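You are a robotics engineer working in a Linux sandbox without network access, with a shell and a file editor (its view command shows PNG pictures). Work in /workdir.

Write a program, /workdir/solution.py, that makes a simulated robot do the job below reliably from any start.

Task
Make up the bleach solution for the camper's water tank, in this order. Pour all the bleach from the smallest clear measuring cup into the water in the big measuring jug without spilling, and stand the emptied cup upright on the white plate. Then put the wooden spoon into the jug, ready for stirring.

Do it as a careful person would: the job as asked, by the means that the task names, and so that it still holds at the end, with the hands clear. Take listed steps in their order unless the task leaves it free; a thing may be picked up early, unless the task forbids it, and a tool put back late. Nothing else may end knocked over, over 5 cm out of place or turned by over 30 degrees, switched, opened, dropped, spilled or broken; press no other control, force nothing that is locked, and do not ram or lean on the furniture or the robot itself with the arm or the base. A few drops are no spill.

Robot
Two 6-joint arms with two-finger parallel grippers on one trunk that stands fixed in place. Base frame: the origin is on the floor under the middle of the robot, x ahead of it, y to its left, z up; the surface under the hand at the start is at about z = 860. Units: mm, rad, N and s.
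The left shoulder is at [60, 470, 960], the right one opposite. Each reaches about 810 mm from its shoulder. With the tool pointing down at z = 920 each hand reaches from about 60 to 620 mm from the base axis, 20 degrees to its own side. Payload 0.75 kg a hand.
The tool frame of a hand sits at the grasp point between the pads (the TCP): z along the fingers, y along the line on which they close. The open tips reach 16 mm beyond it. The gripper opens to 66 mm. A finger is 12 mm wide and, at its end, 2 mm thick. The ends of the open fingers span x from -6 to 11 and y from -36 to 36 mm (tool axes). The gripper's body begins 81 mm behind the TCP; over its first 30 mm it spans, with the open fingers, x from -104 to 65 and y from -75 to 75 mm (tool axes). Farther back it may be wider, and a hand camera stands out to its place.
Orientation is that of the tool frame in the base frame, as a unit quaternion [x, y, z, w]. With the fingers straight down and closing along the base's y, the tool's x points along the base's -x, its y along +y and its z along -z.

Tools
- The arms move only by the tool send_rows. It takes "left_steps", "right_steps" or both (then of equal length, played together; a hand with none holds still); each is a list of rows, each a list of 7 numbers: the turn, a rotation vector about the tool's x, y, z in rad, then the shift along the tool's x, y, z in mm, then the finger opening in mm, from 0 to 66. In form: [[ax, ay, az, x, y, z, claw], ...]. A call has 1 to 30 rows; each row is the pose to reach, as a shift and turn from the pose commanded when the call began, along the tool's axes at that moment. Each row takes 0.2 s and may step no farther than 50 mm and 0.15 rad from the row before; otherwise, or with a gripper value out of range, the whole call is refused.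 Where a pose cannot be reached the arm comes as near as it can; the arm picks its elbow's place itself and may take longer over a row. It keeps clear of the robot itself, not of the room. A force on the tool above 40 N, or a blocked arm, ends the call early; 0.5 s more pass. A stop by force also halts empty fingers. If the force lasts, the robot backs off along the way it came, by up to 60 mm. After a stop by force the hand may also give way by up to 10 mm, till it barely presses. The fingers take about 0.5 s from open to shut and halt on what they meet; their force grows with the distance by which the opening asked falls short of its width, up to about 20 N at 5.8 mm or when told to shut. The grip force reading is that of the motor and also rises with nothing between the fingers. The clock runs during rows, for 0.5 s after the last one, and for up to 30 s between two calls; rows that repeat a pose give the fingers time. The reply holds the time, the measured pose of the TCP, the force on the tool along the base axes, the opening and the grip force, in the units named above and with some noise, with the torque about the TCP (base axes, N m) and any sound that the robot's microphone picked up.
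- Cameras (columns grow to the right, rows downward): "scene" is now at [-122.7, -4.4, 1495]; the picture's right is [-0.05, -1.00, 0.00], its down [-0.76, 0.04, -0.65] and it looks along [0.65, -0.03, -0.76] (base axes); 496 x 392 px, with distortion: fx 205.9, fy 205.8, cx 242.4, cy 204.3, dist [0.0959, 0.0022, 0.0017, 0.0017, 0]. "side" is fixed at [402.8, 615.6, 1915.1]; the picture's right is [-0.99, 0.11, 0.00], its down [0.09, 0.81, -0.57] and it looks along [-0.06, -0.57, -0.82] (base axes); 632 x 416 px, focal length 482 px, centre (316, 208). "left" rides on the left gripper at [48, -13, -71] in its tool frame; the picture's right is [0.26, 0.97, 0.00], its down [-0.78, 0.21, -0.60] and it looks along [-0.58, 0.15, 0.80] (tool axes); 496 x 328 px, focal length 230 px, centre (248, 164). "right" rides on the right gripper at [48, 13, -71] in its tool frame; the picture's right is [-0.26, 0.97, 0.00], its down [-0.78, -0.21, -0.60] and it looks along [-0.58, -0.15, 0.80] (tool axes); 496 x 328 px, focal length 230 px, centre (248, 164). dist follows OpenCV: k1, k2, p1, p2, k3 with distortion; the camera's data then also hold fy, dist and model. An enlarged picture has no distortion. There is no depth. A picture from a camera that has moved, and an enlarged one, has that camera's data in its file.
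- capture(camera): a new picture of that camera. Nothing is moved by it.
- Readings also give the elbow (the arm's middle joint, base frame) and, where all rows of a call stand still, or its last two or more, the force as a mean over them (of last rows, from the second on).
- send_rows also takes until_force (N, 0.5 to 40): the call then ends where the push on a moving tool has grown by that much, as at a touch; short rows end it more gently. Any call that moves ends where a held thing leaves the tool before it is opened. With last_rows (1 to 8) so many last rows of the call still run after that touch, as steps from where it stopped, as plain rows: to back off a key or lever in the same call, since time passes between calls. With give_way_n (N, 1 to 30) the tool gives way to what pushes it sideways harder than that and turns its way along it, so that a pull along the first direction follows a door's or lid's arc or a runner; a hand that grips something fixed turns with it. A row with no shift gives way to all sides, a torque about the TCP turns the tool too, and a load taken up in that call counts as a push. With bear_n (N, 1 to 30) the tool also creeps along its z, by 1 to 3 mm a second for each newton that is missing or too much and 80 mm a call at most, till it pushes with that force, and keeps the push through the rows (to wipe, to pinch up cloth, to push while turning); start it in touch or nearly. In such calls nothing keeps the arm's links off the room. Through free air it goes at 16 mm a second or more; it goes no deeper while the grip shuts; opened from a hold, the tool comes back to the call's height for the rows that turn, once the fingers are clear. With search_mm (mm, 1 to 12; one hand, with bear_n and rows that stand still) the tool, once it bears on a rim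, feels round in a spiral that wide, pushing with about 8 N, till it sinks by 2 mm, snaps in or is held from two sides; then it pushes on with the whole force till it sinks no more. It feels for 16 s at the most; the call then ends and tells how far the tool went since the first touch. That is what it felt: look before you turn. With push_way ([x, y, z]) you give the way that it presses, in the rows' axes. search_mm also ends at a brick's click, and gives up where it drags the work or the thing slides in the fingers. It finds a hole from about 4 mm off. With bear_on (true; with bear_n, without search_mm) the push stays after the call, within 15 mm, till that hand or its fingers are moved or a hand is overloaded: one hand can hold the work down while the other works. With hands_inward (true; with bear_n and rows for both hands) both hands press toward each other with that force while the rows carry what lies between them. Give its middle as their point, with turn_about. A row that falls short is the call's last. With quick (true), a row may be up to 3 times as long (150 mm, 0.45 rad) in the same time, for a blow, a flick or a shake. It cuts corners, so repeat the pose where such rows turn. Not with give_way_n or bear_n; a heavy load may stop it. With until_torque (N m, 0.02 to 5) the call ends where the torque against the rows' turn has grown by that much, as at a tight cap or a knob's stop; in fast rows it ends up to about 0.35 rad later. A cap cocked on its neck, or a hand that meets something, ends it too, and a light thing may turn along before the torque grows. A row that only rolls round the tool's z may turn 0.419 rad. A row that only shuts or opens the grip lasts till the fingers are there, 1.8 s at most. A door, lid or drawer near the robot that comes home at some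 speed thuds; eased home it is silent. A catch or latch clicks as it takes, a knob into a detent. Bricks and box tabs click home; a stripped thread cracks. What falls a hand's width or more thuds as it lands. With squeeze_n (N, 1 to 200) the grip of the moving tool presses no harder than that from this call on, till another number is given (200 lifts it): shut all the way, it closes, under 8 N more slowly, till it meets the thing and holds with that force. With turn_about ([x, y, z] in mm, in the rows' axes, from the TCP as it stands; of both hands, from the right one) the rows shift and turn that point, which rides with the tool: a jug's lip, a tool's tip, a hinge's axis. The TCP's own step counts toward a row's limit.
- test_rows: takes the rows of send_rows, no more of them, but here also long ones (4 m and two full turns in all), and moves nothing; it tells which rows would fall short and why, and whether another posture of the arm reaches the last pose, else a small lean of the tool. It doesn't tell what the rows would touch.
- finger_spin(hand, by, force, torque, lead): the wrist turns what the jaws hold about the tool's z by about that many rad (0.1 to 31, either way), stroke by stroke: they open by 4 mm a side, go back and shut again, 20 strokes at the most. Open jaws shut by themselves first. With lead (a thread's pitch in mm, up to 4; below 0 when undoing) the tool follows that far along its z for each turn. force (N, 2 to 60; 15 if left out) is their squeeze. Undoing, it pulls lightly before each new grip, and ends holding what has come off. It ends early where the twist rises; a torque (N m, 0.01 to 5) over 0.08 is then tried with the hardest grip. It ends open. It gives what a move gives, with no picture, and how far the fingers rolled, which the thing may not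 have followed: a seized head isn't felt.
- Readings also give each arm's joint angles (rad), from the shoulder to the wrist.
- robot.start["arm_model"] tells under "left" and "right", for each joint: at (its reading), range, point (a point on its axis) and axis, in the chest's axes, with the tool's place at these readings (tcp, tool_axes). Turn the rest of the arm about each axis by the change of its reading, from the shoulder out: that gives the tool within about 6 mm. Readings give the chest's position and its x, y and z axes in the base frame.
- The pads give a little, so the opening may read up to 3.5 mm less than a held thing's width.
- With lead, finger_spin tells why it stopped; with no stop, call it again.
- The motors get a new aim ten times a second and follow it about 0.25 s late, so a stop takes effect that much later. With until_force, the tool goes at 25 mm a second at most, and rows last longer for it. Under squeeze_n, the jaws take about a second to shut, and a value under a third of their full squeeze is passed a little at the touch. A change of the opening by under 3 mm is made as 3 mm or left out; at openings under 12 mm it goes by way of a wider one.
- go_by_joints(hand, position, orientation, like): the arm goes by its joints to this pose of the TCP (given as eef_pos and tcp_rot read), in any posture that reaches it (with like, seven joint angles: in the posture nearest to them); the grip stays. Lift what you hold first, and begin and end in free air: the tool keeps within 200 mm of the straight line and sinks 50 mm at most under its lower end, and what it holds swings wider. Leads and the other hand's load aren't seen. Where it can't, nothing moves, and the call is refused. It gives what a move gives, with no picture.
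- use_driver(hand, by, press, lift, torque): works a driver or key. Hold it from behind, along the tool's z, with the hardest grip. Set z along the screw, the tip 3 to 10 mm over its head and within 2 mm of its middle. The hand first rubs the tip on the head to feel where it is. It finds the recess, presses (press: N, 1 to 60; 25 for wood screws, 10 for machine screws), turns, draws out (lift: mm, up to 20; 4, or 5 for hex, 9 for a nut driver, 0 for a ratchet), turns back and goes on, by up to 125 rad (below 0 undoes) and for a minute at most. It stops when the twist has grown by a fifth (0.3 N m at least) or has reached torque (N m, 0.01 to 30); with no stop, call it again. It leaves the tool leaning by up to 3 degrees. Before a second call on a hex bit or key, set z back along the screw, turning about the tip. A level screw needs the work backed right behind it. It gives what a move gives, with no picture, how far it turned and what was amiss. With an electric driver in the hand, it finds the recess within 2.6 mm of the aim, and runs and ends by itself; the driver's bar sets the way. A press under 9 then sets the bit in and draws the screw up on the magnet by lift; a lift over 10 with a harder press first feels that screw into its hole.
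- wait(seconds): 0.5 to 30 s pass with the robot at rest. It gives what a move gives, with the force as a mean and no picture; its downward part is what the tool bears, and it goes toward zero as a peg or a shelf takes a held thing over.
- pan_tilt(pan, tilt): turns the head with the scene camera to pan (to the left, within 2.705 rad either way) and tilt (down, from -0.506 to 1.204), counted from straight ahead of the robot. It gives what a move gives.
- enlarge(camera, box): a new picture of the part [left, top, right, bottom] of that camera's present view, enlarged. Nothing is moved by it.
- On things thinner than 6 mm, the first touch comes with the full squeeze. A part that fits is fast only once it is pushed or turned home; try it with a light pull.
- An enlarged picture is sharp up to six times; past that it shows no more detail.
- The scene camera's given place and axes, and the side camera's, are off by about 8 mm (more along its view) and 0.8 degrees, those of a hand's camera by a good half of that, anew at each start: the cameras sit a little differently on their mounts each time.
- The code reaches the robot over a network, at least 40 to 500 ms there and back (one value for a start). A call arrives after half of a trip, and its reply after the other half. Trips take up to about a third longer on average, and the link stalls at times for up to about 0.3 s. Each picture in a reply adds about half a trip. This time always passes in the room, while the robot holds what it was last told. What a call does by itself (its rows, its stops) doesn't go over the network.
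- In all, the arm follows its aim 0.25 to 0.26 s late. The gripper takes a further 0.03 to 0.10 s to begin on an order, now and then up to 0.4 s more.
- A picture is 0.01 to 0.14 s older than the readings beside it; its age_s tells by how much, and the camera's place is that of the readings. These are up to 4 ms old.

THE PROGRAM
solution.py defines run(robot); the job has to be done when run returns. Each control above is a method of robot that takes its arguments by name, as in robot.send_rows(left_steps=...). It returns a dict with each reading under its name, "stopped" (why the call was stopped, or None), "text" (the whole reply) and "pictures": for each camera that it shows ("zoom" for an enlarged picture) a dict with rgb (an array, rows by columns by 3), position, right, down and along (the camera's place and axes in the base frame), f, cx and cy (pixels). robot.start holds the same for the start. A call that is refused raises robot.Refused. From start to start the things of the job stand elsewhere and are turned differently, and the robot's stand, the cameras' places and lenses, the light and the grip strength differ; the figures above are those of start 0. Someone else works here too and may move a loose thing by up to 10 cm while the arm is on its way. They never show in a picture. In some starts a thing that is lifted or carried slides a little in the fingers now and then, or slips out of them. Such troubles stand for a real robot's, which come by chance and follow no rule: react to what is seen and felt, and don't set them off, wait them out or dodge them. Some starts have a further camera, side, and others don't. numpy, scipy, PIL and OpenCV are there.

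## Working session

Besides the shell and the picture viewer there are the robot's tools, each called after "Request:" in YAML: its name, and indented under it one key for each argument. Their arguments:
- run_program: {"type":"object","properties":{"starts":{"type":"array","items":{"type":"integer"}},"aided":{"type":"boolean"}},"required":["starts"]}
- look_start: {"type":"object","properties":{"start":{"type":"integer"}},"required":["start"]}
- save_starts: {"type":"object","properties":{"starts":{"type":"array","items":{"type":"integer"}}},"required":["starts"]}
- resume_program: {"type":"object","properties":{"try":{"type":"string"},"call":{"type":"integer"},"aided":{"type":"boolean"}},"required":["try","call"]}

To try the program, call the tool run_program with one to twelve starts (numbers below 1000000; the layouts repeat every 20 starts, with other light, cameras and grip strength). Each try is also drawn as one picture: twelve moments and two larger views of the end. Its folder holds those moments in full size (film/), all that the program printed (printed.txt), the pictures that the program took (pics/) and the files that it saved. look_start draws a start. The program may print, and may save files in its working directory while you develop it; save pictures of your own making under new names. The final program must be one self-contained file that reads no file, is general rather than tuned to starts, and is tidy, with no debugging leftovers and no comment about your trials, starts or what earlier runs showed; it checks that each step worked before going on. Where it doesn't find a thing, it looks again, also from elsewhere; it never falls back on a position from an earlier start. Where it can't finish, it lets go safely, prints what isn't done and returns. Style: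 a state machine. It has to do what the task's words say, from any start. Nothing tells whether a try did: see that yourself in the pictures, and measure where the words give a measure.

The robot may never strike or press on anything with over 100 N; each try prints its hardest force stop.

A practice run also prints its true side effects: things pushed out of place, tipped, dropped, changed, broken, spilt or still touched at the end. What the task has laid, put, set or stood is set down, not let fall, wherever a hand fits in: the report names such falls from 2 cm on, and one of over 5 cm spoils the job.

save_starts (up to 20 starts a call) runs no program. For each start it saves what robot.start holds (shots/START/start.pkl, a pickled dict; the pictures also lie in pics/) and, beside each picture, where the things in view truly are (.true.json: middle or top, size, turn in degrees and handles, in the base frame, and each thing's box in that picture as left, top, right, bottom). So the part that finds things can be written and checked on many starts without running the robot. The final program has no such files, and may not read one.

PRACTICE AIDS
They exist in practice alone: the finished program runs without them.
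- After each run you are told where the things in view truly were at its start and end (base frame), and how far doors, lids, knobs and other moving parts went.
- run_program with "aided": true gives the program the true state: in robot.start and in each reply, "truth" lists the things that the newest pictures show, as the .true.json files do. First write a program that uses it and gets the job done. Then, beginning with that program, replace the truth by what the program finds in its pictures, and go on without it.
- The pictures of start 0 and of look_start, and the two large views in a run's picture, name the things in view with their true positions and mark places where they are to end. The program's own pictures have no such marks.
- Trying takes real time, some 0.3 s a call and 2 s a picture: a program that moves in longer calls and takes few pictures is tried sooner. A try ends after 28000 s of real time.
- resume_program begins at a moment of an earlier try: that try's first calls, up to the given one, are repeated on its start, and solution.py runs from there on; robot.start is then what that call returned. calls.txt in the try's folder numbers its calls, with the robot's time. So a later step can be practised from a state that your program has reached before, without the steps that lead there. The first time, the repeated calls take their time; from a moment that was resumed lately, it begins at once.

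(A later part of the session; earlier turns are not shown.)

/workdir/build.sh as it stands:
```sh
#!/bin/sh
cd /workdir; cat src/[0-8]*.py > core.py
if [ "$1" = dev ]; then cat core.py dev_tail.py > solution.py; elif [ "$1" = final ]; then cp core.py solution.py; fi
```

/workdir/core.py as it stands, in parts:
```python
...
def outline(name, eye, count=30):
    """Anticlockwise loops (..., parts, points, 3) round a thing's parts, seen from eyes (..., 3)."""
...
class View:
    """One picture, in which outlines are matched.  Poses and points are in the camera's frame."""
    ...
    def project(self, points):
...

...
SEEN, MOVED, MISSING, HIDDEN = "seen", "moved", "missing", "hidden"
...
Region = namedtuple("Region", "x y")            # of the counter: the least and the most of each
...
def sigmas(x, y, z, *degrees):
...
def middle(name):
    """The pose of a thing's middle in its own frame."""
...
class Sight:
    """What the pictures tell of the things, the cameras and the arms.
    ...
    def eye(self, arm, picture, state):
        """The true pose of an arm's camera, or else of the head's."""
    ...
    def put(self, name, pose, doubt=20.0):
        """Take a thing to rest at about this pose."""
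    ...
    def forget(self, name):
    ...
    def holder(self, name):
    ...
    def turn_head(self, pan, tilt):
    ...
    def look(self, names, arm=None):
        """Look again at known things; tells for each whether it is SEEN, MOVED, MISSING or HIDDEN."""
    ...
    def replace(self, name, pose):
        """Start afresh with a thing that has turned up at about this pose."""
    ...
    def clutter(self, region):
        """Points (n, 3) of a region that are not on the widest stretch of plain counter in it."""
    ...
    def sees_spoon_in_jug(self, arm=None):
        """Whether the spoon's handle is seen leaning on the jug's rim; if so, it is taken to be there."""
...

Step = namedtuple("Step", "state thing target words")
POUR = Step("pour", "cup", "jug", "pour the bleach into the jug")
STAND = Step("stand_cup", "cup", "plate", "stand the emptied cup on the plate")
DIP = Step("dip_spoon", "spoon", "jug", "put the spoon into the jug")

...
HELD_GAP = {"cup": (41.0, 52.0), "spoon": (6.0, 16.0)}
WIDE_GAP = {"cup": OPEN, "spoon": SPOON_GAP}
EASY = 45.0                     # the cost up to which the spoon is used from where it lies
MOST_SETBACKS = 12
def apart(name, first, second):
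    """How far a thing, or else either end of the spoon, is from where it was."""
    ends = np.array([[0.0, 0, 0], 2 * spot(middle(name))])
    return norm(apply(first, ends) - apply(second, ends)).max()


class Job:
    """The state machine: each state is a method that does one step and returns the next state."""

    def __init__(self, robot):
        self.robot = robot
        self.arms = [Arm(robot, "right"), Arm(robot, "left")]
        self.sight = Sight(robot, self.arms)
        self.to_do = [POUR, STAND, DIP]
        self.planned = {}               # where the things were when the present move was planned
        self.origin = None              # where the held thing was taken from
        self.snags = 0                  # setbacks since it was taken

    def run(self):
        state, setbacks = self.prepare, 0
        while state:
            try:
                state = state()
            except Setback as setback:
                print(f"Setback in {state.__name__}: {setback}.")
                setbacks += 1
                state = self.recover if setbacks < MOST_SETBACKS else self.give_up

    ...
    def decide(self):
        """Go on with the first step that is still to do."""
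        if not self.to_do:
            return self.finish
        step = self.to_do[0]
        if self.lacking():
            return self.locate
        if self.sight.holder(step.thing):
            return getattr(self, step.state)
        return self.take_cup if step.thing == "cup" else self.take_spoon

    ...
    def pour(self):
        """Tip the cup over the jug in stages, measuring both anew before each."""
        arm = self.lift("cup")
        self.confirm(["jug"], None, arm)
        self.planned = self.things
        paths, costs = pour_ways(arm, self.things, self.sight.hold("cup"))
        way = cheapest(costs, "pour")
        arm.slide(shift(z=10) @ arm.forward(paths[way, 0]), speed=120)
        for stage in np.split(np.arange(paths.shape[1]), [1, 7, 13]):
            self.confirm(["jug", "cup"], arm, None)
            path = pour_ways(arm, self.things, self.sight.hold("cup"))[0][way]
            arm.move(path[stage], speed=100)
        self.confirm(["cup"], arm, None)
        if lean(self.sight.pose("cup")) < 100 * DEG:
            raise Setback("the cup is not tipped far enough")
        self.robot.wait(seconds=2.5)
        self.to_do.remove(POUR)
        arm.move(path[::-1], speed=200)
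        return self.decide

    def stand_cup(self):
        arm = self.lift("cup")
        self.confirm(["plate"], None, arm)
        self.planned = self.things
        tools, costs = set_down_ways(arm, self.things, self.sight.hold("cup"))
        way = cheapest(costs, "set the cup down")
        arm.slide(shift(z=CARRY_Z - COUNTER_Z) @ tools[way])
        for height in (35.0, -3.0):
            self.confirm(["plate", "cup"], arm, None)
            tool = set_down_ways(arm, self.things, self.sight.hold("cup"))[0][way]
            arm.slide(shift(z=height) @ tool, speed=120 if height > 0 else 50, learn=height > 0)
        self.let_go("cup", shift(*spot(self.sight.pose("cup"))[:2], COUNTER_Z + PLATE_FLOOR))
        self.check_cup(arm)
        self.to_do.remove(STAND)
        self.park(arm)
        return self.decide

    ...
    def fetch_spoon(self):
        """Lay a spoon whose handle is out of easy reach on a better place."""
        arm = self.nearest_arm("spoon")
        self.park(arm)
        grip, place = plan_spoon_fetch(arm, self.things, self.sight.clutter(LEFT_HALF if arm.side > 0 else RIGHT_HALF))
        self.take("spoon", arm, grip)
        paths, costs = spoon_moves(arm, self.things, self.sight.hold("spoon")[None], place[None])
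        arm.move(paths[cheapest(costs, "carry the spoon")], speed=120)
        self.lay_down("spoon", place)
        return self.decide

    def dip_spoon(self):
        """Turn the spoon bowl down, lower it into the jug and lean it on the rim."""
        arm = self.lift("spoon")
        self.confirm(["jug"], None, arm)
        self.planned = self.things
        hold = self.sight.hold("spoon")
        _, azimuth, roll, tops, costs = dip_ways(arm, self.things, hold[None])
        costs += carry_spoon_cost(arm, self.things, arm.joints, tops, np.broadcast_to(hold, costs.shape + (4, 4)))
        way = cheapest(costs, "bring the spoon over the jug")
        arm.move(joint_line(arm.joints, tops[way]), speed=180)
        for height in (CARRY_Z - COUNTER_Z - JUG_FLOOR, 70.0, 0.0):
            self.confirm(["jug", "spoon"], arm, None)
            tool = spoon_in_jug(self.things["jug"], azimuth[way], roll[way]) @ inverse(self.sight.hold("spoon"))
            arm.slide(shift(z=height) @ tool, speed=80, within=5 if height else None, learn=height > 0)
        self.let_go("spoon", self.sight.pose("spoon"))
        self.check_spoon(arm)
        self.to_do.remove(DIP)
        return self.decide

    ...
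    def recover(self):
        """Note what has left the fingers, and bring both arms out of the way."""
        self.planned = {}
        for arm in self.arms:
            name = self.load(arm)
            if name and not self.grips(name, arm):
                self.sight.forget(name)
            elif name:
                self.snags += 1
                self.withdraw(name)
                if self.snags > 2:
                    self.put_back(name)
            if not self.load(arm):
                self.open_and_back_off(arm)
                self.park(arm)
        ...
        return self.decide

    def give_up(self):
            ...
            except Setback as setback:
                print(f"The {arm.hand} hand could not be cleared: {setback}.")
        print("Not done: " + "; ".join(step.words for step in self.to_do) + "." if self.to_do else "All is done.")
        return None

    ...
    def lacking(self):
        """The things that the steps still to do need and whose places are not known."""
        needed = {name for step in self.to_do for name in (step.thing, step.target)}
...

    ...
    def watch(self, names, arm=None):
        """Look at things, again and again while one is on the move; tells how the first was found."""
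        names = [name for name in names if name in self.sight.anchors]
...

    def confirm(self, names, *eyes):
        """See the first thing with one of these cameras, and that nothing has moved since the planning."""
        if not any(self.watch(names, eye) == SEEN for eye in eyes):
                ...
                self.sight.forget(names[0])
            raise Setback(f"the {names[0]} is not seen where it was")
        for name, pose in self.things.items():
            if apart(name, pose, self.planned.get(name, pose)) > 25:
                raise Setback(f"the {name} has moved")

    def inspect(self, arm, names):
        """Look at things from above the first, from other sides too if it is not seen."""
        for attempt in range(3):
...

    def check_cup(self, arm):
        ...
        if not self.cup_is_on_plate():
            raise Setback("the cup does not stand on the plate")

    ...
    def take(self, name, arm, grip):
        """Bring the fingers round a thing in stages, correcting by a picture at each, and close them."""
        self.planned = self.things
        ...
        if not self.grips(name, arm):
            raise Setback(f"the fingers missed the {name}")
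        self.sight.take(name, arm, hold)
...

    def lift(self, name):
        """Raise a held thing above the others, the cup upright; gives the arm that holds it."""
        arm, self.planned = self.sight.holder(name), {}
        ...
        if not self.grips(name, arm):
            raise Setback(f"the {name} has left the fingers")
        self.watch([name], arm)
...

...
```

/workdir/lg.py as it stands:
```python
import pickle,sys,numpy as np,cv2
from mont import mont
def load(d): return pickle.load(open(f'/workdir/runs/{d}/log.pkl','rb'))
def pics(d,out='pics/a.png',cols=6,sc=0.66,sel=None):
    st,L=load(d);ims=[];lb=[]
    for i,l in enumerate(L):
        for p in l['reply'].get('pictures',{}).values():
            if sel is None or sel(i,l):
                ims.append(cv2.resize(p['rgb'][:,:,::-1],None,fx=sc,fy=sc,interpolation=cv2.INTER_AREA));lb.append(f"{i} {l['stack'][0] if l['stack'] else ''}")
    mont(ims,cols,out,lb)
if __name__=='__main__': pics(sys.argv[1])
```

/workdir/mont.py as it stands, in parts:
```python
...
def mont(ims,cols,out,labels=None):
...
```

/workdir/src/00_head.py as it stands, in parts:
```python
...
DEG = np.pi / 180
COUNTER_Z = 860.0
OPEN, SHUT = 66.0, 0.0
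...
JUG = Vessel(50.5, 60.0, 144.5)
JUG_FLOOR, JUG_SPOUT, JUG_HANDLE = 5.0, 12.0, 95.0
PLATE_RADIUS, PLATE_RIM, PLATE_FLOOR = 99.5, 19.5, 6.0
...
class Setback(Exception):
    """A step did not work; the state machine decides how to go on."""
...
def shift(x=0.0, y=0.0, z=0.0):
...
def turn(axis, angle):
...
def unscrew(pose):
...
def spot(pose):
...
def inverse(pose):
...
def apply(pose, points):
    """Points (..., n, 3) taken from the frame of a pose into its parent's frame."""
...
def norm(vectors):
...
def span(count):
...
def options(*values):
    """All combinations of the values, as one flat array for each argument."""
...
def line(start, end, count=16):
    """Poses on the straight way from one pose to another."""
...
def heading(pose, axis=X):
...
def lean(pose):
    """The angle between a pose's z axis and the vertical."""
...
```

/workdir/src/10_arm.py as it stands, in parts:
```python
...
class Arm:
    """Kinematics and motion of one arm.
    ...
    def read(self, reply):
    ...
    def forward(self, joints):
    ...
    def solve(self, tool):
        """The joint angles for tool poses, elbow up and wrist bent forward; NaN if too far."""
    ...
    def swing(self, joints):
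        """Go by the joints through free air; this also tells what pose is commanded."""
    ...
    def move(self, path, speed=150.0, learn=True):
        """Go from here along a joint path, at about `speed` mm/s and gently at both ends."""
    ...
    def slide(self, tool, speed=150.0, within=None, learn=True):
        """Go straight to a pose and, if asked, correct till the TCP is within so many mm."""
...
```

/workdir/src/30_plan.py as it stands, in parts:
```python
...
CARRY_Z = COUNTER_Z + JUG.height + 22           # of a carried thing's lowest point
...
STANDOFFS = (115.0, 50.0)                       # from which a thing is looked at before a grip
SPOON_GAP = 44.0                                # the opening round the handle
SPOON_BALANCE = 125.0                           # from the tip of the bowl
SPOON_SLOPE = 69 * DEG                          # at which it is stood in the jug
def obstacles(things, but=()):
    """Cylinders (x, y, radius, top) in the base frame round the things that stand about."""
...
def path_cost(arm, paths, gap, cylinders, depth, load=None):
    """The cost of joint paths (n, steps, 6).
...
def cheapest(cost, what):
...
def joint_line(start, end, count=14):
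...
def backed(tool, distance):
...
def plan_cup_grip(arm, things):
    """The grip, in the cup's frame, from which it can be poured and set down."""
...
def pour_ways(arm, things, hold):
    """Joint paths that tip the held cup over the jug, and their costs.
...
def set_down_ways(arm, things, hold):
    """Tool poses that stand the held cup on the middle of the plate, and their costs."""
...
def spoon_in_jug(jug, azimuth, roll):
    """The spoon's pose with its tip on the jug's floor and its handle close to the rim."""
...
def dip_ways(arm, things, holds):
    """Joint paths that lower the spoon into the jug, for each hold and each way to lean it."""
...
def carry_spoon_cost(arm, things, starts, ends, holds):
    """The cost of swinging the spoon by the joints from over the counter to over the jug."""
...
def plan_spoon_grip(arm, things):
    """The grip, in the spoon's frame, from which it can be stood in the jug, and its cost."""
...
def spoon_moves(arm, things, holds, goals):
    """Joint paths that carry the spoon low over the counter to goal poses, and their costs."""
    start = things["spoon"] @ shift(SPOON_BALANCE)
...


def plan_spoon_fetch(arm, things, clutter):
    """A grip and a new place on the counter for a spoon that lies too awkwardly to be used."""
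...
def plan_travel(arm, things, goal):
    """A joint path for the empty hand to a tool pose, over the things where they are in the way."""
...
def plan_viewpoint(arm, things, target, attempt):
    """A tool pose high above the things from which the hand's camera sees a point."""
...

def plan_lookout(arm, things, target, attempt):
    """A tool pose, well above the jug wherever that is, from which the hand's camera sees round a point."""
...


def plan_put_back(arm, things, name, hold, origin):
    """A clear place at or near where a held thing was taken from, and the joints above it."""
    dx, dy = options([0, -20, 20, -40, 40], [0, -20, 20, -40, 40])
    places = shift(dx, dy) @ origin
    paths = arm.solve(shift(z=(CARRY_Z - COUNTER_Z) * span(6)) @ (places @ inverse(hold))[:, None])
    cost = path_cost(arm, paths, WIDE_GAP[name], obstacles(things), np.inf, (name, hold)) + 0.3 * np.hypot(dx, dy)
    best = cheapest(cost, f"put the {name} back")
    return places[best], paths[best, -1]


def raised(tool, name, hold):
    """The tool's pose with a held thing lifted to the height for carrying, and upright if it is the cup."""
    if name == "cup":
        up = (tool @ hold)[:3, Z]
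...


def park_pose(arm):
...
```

```bash
cd /workdir && cat > src/40_job.py <<'E'

# ---------------------------------------------------------------------------- the job

Step = namedtuple("Step", "state thing target words")
STEPS = [
    Step("pour", "cup", "jug", "pour the bleach into the jug"),
    Step("stand_cup", "cup", "plate", "stand the emptied cup on the plate"),
    Step("dip_spoon", "spoon", "jug", "put the spoon into the jug"),
    Step("stand_cup", "cup", "plate", "make sure that the cup still stands on the plate"),
]
THINGS = ["plate", "jug", "cup", "spoon"]
RIGHT_HALF, LEFT_HALF = Region((230, 760), (-560, 130)), Region((230, 760), (-130, 560))
HELD_GAP = {"cup": (41.0, 52.0), "spoon": (6.0, 16.0)}
WIDE_GAP = {"cup": OPEN, "spoon": SPOON_GAP}
EASY = 45.0                     # the cost up to which the spoon is used from where it lies
MOST_FETCHES, MOST_SETBACKS = 4, 12


def apart(name, first, second):
    """How far a thing, or else either end of the spoon, is from where it was."""
    ends = np.array([[0.0, 0, 0], 2 * spot(middle(name))])
    return norm(apply(first, ends) - apply(second, ends)).max()


class Job:
    """The state machine: each state is a method that does one step and returns the next state.

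    A state that fails raises a Setback, which leads to `recover` and from there to `decide`.
    """

    def __init__(self, robot):
        self.robot = robot
        self.arms = [Arm(robot, "right"), Arm(robot, "left")]
        self.sight = Sight(robot, self.arms)
        self.to_do = list(STEPS)
        self.mistaken = set()           # things that were not where the head's camera had seen them
        self.planned = {}               # where the things were when the present move was planned
        self.arm = None                 # the arm that last took a thing
        self.origin = None              # where it took it from
        self.snags = 0                  # setbacks since then
        self.fetches = 0

    def run(self):
        state, setbacks = self.prepare, 0
        while state:
            try:
                state = state()
            except Setback as setback:
                print(f"Setback in {state.__name__}: {setback}.")
                setbacks += 1
                state = self.recover if setbacks < MOST_SETBACKS else self.give_up

    # -- states

    def prepare(self):
        self.sight.turn_head(0.0, 0.75)
        for arm in self.arms:
            arm.swing(arm.solve(park_pose(arm)))
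        return self.decide

    def decide(self):
        """Go on with the first step that is still to do."""
        self.planned = {}
        if not self.to_do:
            print("Done: the bleach is in the jug, the cup is on the plate and the spoon is in the jug.")
            return None
        step = self.to_do[0]
        if self.lacking():
            return self.locate
        if self.sight.holder(step.thing):
            return getattr(self, step.state)
        if step.thing == "spoon":
            return self.check_spoon if lean(self.things["spoon"]) > 30 * DEG else self.take_spoon
        return self.check_cup if step.target == "plate" and self.cup_is_on_plate() else self.take_cup

    def locate(self):
        """Search the counter for what is lacking: with the head, then from above with the hands."""
        self.survey({"plate", "jug", "cup"} - self.mistaken, RIGHT_HALF)
        self.survey({"jug", "spoon"} - self.mistaken, LEFT_HALF)
        for attempt in range(2):
            for arm in sorted(self.arms, key=lambda arm: (arm.side > 0) != ("spoon" in self.lacking())):
                if not self.load(arm):
                    self.search_from_above(arm, attempt)
            for region in (RIGHT_HALF, LEFT_HALF):
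                self.survey(THINGS, region)
        if self.lacking():
            print(f"The {' and the '.join(self.lacking())} cannot be found.")
            return self.give_up
        return self.decide

    def take_cup(self):
        arm = self.arm_for("cup", "plate")
        self.inspect(arm, ["cup", "jug", "plate"])
        self.take("cup", arm, plan_cup_grip(arm, self.things))
        return self.decide

    def pour(self):
        """Tip the cup over the jug in stages, measuring both anew before each."""
        arm = self.lift("cup")
        self.confirm(["jug"], None, arm)
        self.planned = self.things
        paths, costs = pour_ways(arm, self.things, self.sight.hold("cup"))
        way = cheapest(costs, "pour")
        arm.slide(shift(z=10) @ arm.forward(paths[way, 0]), speed=120)
        for stage in np.split(np.arange(paths.shape[1]), [1, 7, 13]):
            self.confirm(["jug", "cup"], arm, None)
            path = pour_ways(arm, self.things, self.sight.hold("cup"))[0][way]
            arm.move(path[stage], speed=100)
        self.confirm(["cup"], arm, None)
        if lean(self.sight.pose("cup")) < 100 * DEG:
            raise Setback("the cup is not tipped far enough")
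        self.robot.wait(seconds=2.5)
        self.to_do.pop(0)
        arm.move(path[::-1], speed=200)
        return self.decide

    def stand_cup(self):
        arm = self.lift("cup")
        self.confirm(["plate"], None, arm)
        self.planned = self.things
        tools, costs = set_down_ways(arm, self.things, self.sight.hold("cup"))
        way = cheapest(costs, "set the cup down")
        arm.slide(shift(z=CARRY_Z - COUNTER_Z) @ tools[way])
        for height in (35.0, -3.0):
            self.confirm(["plate", "cup"], arm, None)
            tool = set_down_ways(arm, self.things, self.sight.hold("cup"))[0][way]
            arm.slide(shift(z=height) @ tool, speed=120 if height > 0 else 50, learn=height > 0)
        self.let_go("cup", shift(*spot(self.sight.pose("cup"))[:2], COUNTER_Z + PLATE_FLOOR))
        return self.decide

    def check_cup(self):
        """See the cup stand upright on the plate."""
        arm = self.arm_for("cup", "plate")
        eyes = [None, arm] if self.is_parked(arm) else [arm]
        if not any(self.watch(["cup", "plate"], eye) == SEEN for eye in eyes):
            self.inspect(arm, ["cup", "plate"])
        if not self.cup_is_on_plate():
            raise Setback("the cup does not stand on the plate")
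        self.park(arm)
        self.to_do.pop(0)
        return self.decide

    def take_spoon(self):
        arm = self.arm_for("spoon")
        self.inspect(arm, ["spoon", "jug"])
        grip, cost = plan_spoon_grip(arm, self.things)
        if cost > EASY * (1 + self.fetches):
            return self.fetch_spoon if self.fetches < MOST_FETCHES else self.give_up
        self.take("spoon", arm, grip)
        return self.decide

    def fetch_spoon(self):
        """Lay a spoon whose handle is out of easy reach on a better place."""
        arm = self.arm_for("spoon")
        self.park(arm)
        grip, place = plan_spoon_fetch(arm, self.things, self.sight.clutter(LEFT_HALF if arm.side > 0 else RIGHT_HALF))
        self.take("spoon", arm, grip)
        paths, costs = spoon_moves(arm, self.things, self.sight.hold("spoon")[None], place[None])
        arm.move(paths[cheapest(costs, "carry the spoon")], speed=120)
        self.lay_down("spoon", place)
        self.fetches += 1
        return self.decide

    def dip_spoon(self):
        """Turn the spoon bowl down, lower it into the jug and let it lean on the rim."""
        arm = self.lift("spoon")
        self.confirm(["jug"], None, arm)
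        self.planned = self.things
        hold = self.sight.hold("spoon")
        _, azimuth, roll, tops, costs = dip_ways(arm, self.things, hold[None])
        costs += carry_spoon_cost(arm, self.things, arm.joints, tops, np.broadcast_to(hold, costs.shape + (4, 4)))
        way = cheapest(costs, "bring the spoon over the jug")
        arm.move(joint_line(arm.joints, tops[way]), speed=180)
        for height in (CARRY_Z - COUNTER_Z - JUG_FLOOR, 70.0, 0.0):
            self.confirm(["jug", "spoon"], arm, None)
            tool = spoon_in_jug(self.things["jug"], azimuth[way], roll[way]) @ inverse(self.sight.hold("spoon"))
            arm.slide(shift(z=height) @ tool, speed=80, within=5 if height else None, learn=height > 0)
        self.let_go("spoon", self.sight.pose("spoon"))
        return self.decide

    def check_spoon(self):
        """See the spoon stand in the jug; if it does not, see whether it lies on the counter."""
        for attempt in range(4):
            if attempt:
                rim = spot(self.things["jug"] @ shift(z=JUG.height))
                self.travel(self.arm, plan_viewpoint(self.arm, self.things, rim, attempt - 1))
            seen = self.sight.sees_spoon_in_jug(self.arm)
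            self.park(self.arm)
            self.watch(["jug"])
            if seen or self.sight.sees_spoon_in_jug():
                self.to_do.pop(0)
                return self.decide
        self.sight.forget("spoon")
        for region in (LEFT_HALF, RIGHT_HALF):
            self.survey(["spoon"], region)
        return self.give_up if self.lacking() else self.decide

    def recover(self):
        """Note what has left the fingers, and bring both arms out of the way."""
        for arm in self.arms:
            self.clear(arm, keep=self.snags < 2)
            if not self.load(arm):
                arm.swing(arm.solve(park_pose(arm)))
        self.snags += 1
        return self.decide

    def give_up(self):
        for arm in self.arms:
            try:
                self.clear(arm, keep=False)
            except Setback as setback:
                print(f"The {arm.hand} hand could not be cleared: {setback}.")
        print("Not done:", "; ".join(step.words for step in self.to_do))
        return None

    # -- knowing

    @property
    def things(self):
        return self.sight.things

    def lacking(self):
        """The things that the steps still to do need and whose places are not known."""
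        needed = {name for step in self.to_do for name in (step.thing, step.target)}
        return [name for name in THINGS if name in needed and name not in self.sight.anchors]

    def load(self, arm):
        return next((name for name in HELD_GAP if self.sight.holder(name) is arm), None)

    def grips(self, name, arm):
        return HELD_GAP[name][0] < arm.gap < HELD_GAP[name][1]

    def is_parked(self, arm):
        return norm(spot(arm.tool) - spot(park_pose(arm))) < 60

    def arm_for(self, *names):
        """The arm on whose side these things are."""
        aside = sum(spot(self.things[name] @ middle(name))[Y] for name in names)
        return max(self.arms, key=lambda arm: arm.side * aside)

    def cup_is_on_plate(self):
        return norm(spot(self.things["cup"]) - spot(self.things["plate"])) < 45

    # -- looking

    def survey(self, names, region, arm=None):
        names = [name for name in self.lacking() if name in names]
        if names:
            self.sight.survey(names, region, arm)

    def search_from_above(self, arm, attempt):
        for x, y in [(480, 100 * arm.side), (480, 350 * arm.side)]:
            if self.lacking():
                self.travel(arm, plan_viewpoint(arm, self.things, np.array([x, y, COUNTER_Z + 50]), attempt))
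                self.survey(THINGS, Region((x - 250, x + 250), (y - 260, y + 260)), arm)
        self.park(arm)

    def watch(self, names, arm=None):
        """Look at things, again and again while one is on the move; tells how the first was found."""
        for _ in range(5):
            found = self.sight.look(names, arm)
            if MOVED not in found.values():
                break
        return found[names[0]]

    def confirm(self, names, *eyes):
        """See the first thing with one of these cameras, and that nothing has moved since the planning."""
        if not any(self.watch(names, eye) == SEEN for eye in eyes):
            if not self.sight.holder(names[0]):
                self.sight.forget(names[0])
            raise Setback(f"the {names[0]} is not seen where it was")
        for name, pose in self.things.items():
            if apart(name, pose, self.planned.get(name, pose)) > 25:
                raise Setback(f"the {name} has moved")

    def inspect(self, arm, names):
        """Look at things from above the first, from other sides too if it is not seen."""
        name = names[0]
        for attempt in range(3):
            self.travel(arm, plan_viewpoint(arm, self.things, spot(self.things[name] @ middle(name)), attempt))
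            if self.watch(names, arm) == SEEN:
                return
        self.sight.forget(name)
        self.mistaken.add(name)
        raise Setback(f"the {name} is not seen where it was")

    # -- moving

    def travel(self, arm, tool):
        arm.move(plan_travel(arm, self.things, tool), speed=220)

    def park(self, arm):
        if not self.is_parked(arm):
            self.travel(arm, park_pose(arm))
        if arm.claw != OPEN:
            arm.grip(OPEN)

    def take(self, name, arm, grip):
        """Bring the fingers round a thing in stages, correcting by a picture at each, and close them."""
        self.planned = self.things
        arm.claw = WIDE_GAP[name]
        self.travel(arm, backed(self.things[name] @ grip, STANDOFFS[0]))
        self.confirm([name, "jug"], arm, None)
        for distance in (STANDOFFS[1], 0.0):
            for tolerance in (5, 7, 11):
                arm.slide(backed(self.things[name] @ grip, distance), speed=100 if distance else 60,
                          learn=distance > 0 or name == "cup")
                self.confirm([name], arm, None)
                if norm((spot(arm.tool) - spot(backed(self.things[name] @ grip, distance)))[:2]) < tolerance:
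                    break
            else:
                raise Setback(f"the fingers do not get to the {name}")
        self.arm, self.origin, self.snags = arm, self.things[name], 0
        hold = inverse(arm.tool) @ self.origin
        arm.grip(SHUT)
        if not self.grips(name, arm):
            raise Setback(f"the fingers missed the {name}")
        self.sight.take(name, arm, hold)
        self.watch([name], arm)

    def lift(self, name):
        """Raise a held thing above the others, the cup upright; gives the arm that holds it."""
        arm = self.sight.holder(name)
        tool = raised(arm.tool, name, self.sight.hold(name))
        if norm(unscrew(inverse(arm.tool) @ tool) / sigmas(8, 8, 8, 5, 5, 5)) > 1:
            arm.slide(tool, speed=100)
        if not self.grips(name, arm):
            raise Setback(f"the {name} has left the fingers")
        self.watch([name], arm)
        return arm

    def lay_down(self, name, place):
        arm = self.sight.holder(name)
        self.watch([name], arm)
        arm.slide(shift(z=-3) @ place @ inverse(self.sight.hold(name)), speed=60, learn=False)
        self.let_go(name, place)

    def let_go(self, name, place):
        arm = self.sight.holder(name)
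        arm.grip(WIDE_GAP[name])
        self.sight.put(name, place, 8.0)
        arm.slide(backed(arm.tool, 90 if name == "cup" else 60), speed=90)

    def clear(self, arm, keep):
        """Take an arm out of the way; what it holds is kept, or else put back where it was."""
        name = self.load(arm)
        if name and self.grips(name, arm):
            self.lift(name)
            if keep:
                inward = (arm.shoulder - spot(arm.tool)) * [1, 1, 0]
                arm.slide(shift(*inward * np.clip(1 - 450 / norm(inward), 0, 0.25)) @ arm.tool, speed=120)
                return
            place, path = plan_put_back(arm, self.things, name, self.sight.hold(name), self.origin)
            arm.move(path, speed=120)
            self.lay_down(name, place)
        else:
            self.sight.forget(name)
            if arm.claw == SHUT:
                arm.grip(SPOON_GAP if arm.gap < SPOON_GAP - 10 else OPEN)
            if spot(arm.tool)[Z] < CARRY_Z:
                arm.slide(backed(arm.tool, 70), speed=90)
        self.park(arm)


def run(robot):
    Job(robot).run()
E
python - <<'E'
P='/workdir/src/30_plan.py'
s=open(P).read()
i=s.index('def plan_lookout');j=s.index('def raised')
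s=s[:i]+'''def plan_put_back(arm, things, name, hold, origin):
    """A clear place at or near where a held thing was taken from, and a joint path to above it."""
    dx, dy = options([0, -20, 20, -40, 40], [0, -20, 20, -40, 40])
    tools = shift(dx, dy) @ origin @ inverse(hold)
    descents = arm.solve(shift(z=(CARRY_Z + 10 - COUNTER_Z) * span(6)[::-1]) @ tools[:, None])
    cost = path_cost(arm, descents, WIDE_GAP[name], obstacles(things), np.inf, (name, hold))
    best = cheapest(cost + 0.3 * np.hypot(dx, dy), f"put the {name} back")
    top = descents[best, 0]
    across = arm.solve(line(arm.tool, arm.forward(top))) if name == "cup" else joint_line(arm.joints, top)
    return tools[best] @ hold, np.vstack([across, descents[best, 1:-1]])


'''+s[j:]
s=s.replace("SPOON_BALANCE = 125.0 ","WIDE_GAP = {\"cup\": OPEN, \"spoon\": SPOON_GAP}\nSPOON_BALANCE = 125.0 ")
open(P,'w').write(s)
J='/workdir/src/40_job.py'
s=open(J).read().replace('WIDE_GAP = {"cup": OPEN, "spoon": SPOON_GAP}\n','');open(J,'w').write(s)
E
cat > dev_tail.py <<'E'

# ---- development only
import pickle, traceback, sys, time
NM={'small measuring cup':'cup','measuring jug':'jug','side plate':'plate','wooden spoon':'spoon'}
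class Rec:
    def __init__(s,robot):
        s._r=robot;s.start=robot.start;s.Refused=robot.Refused;s.log=[];s.truth={};s.see(robot.start);s.job=None
    def see(s,r):
        for t in r.get('truth',[]):
            if t['name'] in NM: s.truth[NM[t['name']]]=t
    def __getattr__(s,n):
        f=getattr(s._r,n)
        def g(**k):
            fr=sys._getframe(1);st=[]
            while fr: st.append(fr.f_code.co_name);fr=fr.f_back
            r=dict(f(**k));s.see(r);r.pop('truth',None)
            J=s.job
            s.log.append(dict(call=n,args=k,reply=r,stack=st[:st.index('run')][::-1] if 'run' in st else st,finds=[],fits=[],
               things={n:J.sight.pose(n) for n in J.sight.anchors},held={n:J.sight.hold(n) for n in J.sight.anchors if J.sight.holder(n)},
               offsets={a.hand:a.offset.copy() for a in J.arms},truth=dict(s.truth)))
            return r
        return g
_fit,_find=View.fit,Sight.find
def run(robot):
    rec=Rec(robot)
    def fit(v,name,*a):
        m=_fit(v,name,*a);rec.log[-1]['fits'].append((name,m.pose,tuple(map(float,m.rating))));return m
    def find(S,view,picture,arm,name,*a):
        had=name in S.anchors;k=len(rec.log[-1]['fits']);res=_find(S,view,picture,arm,name,*a);ok=name in S.anchors
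        P=S.things.get(name,S.pose(name)) if ok else None
        rec.log[-1]['finds'].append(dict(name=name,res=res,had=had,fits=rec.log[-1]['fits'][k:],pose=P,
            cam=inverse(S.eye(arm,picture,S.state)),hold=S.hold(name) if S.holder(name) else None))
        return res
    View.fit,Sight.find=fit,find
    t0=time.process_time()
    try:
        rec.job=Job(rec);rec.job.run()
    except Exception: print(traceback.format_exc()[-900:])
    View.fit,Sight.find=_fit,_find
    print('cpu %.0f'%(time.process_time()-t0))
    pickle.dump((robot.start,rec.log),open('log.pkl','wb'))
E
cat > v.py <<'E'
# python v.py run [from to] : list looks and draw overlays
import sys,glob
from lg import *
from lay import *
np.set_printoptions(suppress=True,linewidth=200,precision=0)
def tpose(n,t):
    P=shift(t['centre'][0],t['centre'][1],t['foot_top_z'][0])@turn(Z,np.radians(t.get('yaw',0)))
    if n=='jug': P=P@shift(-14.5)
    if n=='spoon': P=P@turn(Z,np.pi)@shift(-149.5)
    return P
def draw(im,v,name,pose,col):
    px=v.project(apply(pose,outline(name,spot(inverse(pose)),14)))
    for u in px.reshape(-1,2):
        if np.abs(u).max()<2000: cv2.circle(im,tuple(np.round(u-.5).astype(int)),1,col,-1)
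fr=lambda r:'%.2f/%.0f'%(r[0]/(r[1]+1e-9),r[1])
def err(f,l):
    n=f['name'];t=l['truth'].get(n);P=f['pose']
    if P is None or not t: return ''
    if f['hold'] is not None: return 'te%s'%(np.array(t['centre'])-spot(P@(shift(z=31) if n=='cup' else shift(149.5,0,8))))+' h%s'%spot(f['hold']@(shift(z=39) if n=='cup' else shift(205,0,6)))+' %.0f/%s'%(lean(P)/DEG,t.get('tilt'))
    if 'foot_top_z' not in t: return ''
    T=tpose(n,t);return 'e%s'%(spot(P@middle(n))-spot(T@middle(n)))+(' %.0f'%(np.angle(np.exp(1j*(heading(P)-heading(T))))/DEG) if n in('jug','spoon') else '')
def view(d,a=0,b=9999,quiet=False,sc=.62,cols=6):
    st,L=load(d);ims=[];lb=[]
    for i,l in enumerate(L):
        if not a<=i<=b: continue
        r=l['reply']
        if r.get('stopped'): print(i,l['stack'][0],'STOP',r['stopped'][:70])
        if l['call']!='enlarge': continue
        p=r['pictures']['zoom'];v=View(p);im=p['rgb'][:,:,::-1].copy();s=''
        for f in l['finds']:
            best=max(f['fits'],key=lambda m:m[2][0]-.4*m[2][1],default=None)
            s+=' | %s %s %s %s'%(f['name'],f['res'],fr(best[2]) if best else '-',err(f,l))
            if f['pose'] is not None:
                draw(im,v,f['name'],f['cam']@f['pose'],(0,0,255) if f['res'] in(SEEN,MOVED) else (255,0,255))
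                if f['name']=='jug': draw(im,v,'jug handle',f['cam']@f['pose'],(0,160,0))
        for n,P,rt in l['fits']:
            if n=="spoon's end": s+=' end '+fr(rt);draw(im,v,n,P,(255,0,0))
        if not quiet: print(i,l['stack'][0],l['args']['camera'][0],s)
        ims.append(cv2.resize(im,None,fx=sc,fy=sc,interpolation=cv2.INTER_AREA));lb.append('%d %s'%(i,l['stack'][0]))
    mont(ims[:42],cols,'pics/a.png',lb)
if __name__=='__main__':
    A=sys.argv[1:]
    if len(A)>1: view(A[0],int(A[1]),int(A[2]),sc=.9,cols=4)
    else: view(A[0])
E
./build.sh dev && python -c "import solution"
```

```text
(no output)
```

Request:
run_program:
  starts: [10]
  aided: true

```text
start 10: the program ran to its end; ended at 165 s after 117 calls; force stops 9, the hardest at 40 N; side effects: none; picture: runs/006_start10/film.png
truly, at the start (base frame, mm): small measuring cup middle [559.0, -24.0, 891.0], turned 4.0 degrees; measuring jug middle [565.0, 100.0, 932.0], turned 0.0 degrees; side plate middle [530.0, -259.0, 870.0], turned -4.0 degrees; wooden spoon middle [450.0, 325.0, 868.0], turned 82.0 degrees; sponge middle [430.0, -600.0, 876.0]; tank cupboard door turn button middle [347.0, -256.0, 777.0], turned to 0.0 degrees (shut 0.0, open 90.0)
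truly, at the end (base frame, mm): small measuring cup middle [570.0, -32.0, 891.0], turned 2.0 degrees; measuring jug middle [565.0, 100.0, 932.0], turned 0.0 degrees; side plate middle [530.0, -259.0, 870.0], turned -4.0 degrees; wooden spoon middle [450.0, 325.0, 868.0], turned 82.0 degrees; sponge middle [430.0, -600.0, 876.0]; inner sink cupboard door turn button middle [347.0, 429.0, 777.0], turned to 0.0 degrees (shut 0.0, open 90.0); outer sink cupboard door turn button middle [347.0, 601.0, 777.0], turned to 0.0 degrees (shut 0.0, open 90.0)
truly, parts that move: tank cupboard door turn button turns from 0 (shut) to 90 (open) degrees: 0 at the start, 0 to 0 on the way, 0 at the end; inner sink cupboard door turn button turns from 0 (shut) to 90 (open) degrees: 0 at the start, 0 to 0 on the way, 0 at the end; outer sink cupboard door turn button turns from 0 (shut) to 90 (open) degrees: 0 at the start, 0 to 0 on the way, 0 at the end; pump cupboard door turn button turns from 0 (shut) to 90 (open) degrees: 0 at the start, 0 to 0 on the way, 0 at the end; water pump switch turns from 0 (shut) to 50 (open) degrees: -0 at the start, -0 to -0 on the way, -0 at the end; light switch turns from 0 (shut) to 50 (open) degrees: -0 at the start, -0 to -0 on the way, -0 at the end; battery switch turns from 0 (shut) to 90 (open) degrees: 90 at the start, 90 to 90 on the way, 90 at the end; tank test button slides from 0 (shut) to 4 (open) mm: -0 at the start, -0 to -0 on the way, -0 at the end
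Setback in pour: the right arm does not reach.
Setback in pour: the right arm does not reach.
Setback in pour: the right arm does not reach.
Setback in pour: the right arm was stopped: stopped in row 3 (right hand): the force on the tool passed its limit at 40 N (the readings are from after the stop); the commanded pose is now the measured one.
Setback in pour: the right arm was stopped: stopped in row 10 (right hand): the force on the tool passed its limit at 40 N (the readings are from after the stop); the commanded pose is now the measured one.
Setback in recover: the right arm was stopped: stopped in row 3 (right hand): the force on the tool passed its limit at 40 N (the readings are from after the stop); the commanded pose is now the measured one.
Setback in recover: the right arm was stopped: stopped in row 3 (right hand): the force on the tool passed its limit at 40 N (the readings are from after the stop); the commanded pose is now the measured one.
Setback in pour: the right arm was stopped: stopped in row 3 (right hand): the force on the tool passed its limit at 40 N (the readings are from after the stop); the commanded pose is now the measured one.
Setback in recover: the right arm was stopped: stopped in row 3 (right hand): the force on the tool passed its limit at 40 N (the readings are from after the stop); the commanded pose is now the measured one.
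Setback in recover: the right arm was stopped: stopped in row 3 (right hand): the force on the tool passed its limit at 40 N (the readings are from after the stop); the commanded pose is now the measured one.
Setback in pour: the right arm was stopped: stopped in row 3 (right hand): the force on the tool passed its limit at 40 N (the readings are from after the stop); the commanded pose is now the measured one.
Setback in recover: the right arm was stopped: stopped in row 3 (right hand): the force on the tool passed its limit at 40 N (the readings are from after the stop); the commanded pose is now the measured one.
Not done: pour the bleach into the jug; stand the emptied cup on the plate; put the spoon into the jug; make sure that the cup still stands on the plate
cpu 20
```

```bash
cd /workdir && python v.py 006_start10 0 60
```

```text
4 locate s  | plate moved 0.99/541 e[ 9.  6. -0.] | jug moved 0.85/510 e[ 6.  7. -0.] 0 | cup moved 0.92/219 e[ 6.  8. -0.]
5 locate s  | spoon moved 0.85/631 e[ 3.  8. -0.] 0
7 take_cup r  | cup seen 0.92/222 e[6. 7. 0.] | jug seen 0.73/370 e[-1.  3.  0.] 0 | plate seen 0.99/129 e[-2.  3. -0.]
9 take_cup r  | cup seen 0.82/192 e[-4.  2. -0.] | jug seen 0.64/158 e[-4.  3.  0.] -4
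11 take_cup r  | cup seen 0.79/206 e[-6.  1. -0.]
13 take_cup r  | cup seen 0.83/171 e[-6.  1. -0.]
15 take_cup r  | cup seen 0.85/186 te[ 7. -1.  2.] h[-2. -0. -5.] 0/0
17 pour r  | cup seen 0.89/170 te[ 6. -1.  1.] h[ 4. -0. -2.] 1/1
18 pour s  | jug seen 0.90/510 e[-6.  2.  0.] -4
20 recover r  | cup seen 0.88/170 te[ 6. -1.  2.] h[ 4. -0. -2.] 0/1
23 pour r  | cup seen 0.84/169 te[ 6. -3. -1.] h[ 4. -0. -2.] 0/0
24 pour s  | jug seen 0.90/510 e[-6.  2. -0.] 0
25 recover r  | cup seen 0.85/170 te[ 5. -3. -1.] h[ 4. -0. -2.] 0/0
28 pour r  | cup seen 0.84/171 te[ 5. -3. -1.] h[ 4. -1. -2.] 0/1
29 pour s  | jug seen 0.90/510 e[-6.  2. -0.] 0
30 recover r  | cup seen 0.85/171 te[ 5. -3. -1.] h[ 4. -1. -2.] 0/1
32 recover r  | cup seen 0.81/170 te[ 7. -2.  0.] h[ 4. -1. -2.] 0/0
40 take_cup r  | cup seen 0.91/223 e[-7.  2. -0.] | jug seen 0.74/383 e[-6.  2.  0.] 0 | plate seen 0.99/153 e[-5.  2.  0.]
42 take_cup r  | cup seen 0.87/210 e[-6.  1. -0.] | jug seen 0.69/132 e[-6.  2. -0.] 0
44 take_cup r  | cup seen 0.85/176 e[-7.  1. -0.]
46 take_cup r  | cup seen 0.84/162 e[-6.  1. -0.]
48 take_cup r  | cup seen 0.84/179 te[ 7. -2. -1.] h[ 0. -0. -4.] 0/0
50 pour r  | cup seen 0.88/180 te[ 6. -1. -0.] h[ 1. -0. -4.] 1/1
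51 pour s  | jug seen 0.90/510 e[-6.  2.  0.] 0
53 pour r  | jug seen 0.88/109 e[-6.  2.  0.] 0 | cup seen 0.84/180 te[ 9. -3.  1.] h[ 0. -0. -4.] 2/1
54 pour STOP stopped in row 3 (right hand): the force on the tool passed its limit 
56 recover r  | cup seen 0.88/179 te[ 9. -4. -0.] h[ 0. -0. -4.] 1/1
59 pour r  | cup seen 0.83/179 te[ 9. -3. -1.] h[ 1. -0. -4.] 1/2
60 pour s  | jug seen 0.90/510 e[-6.  2.  0.] 0
```

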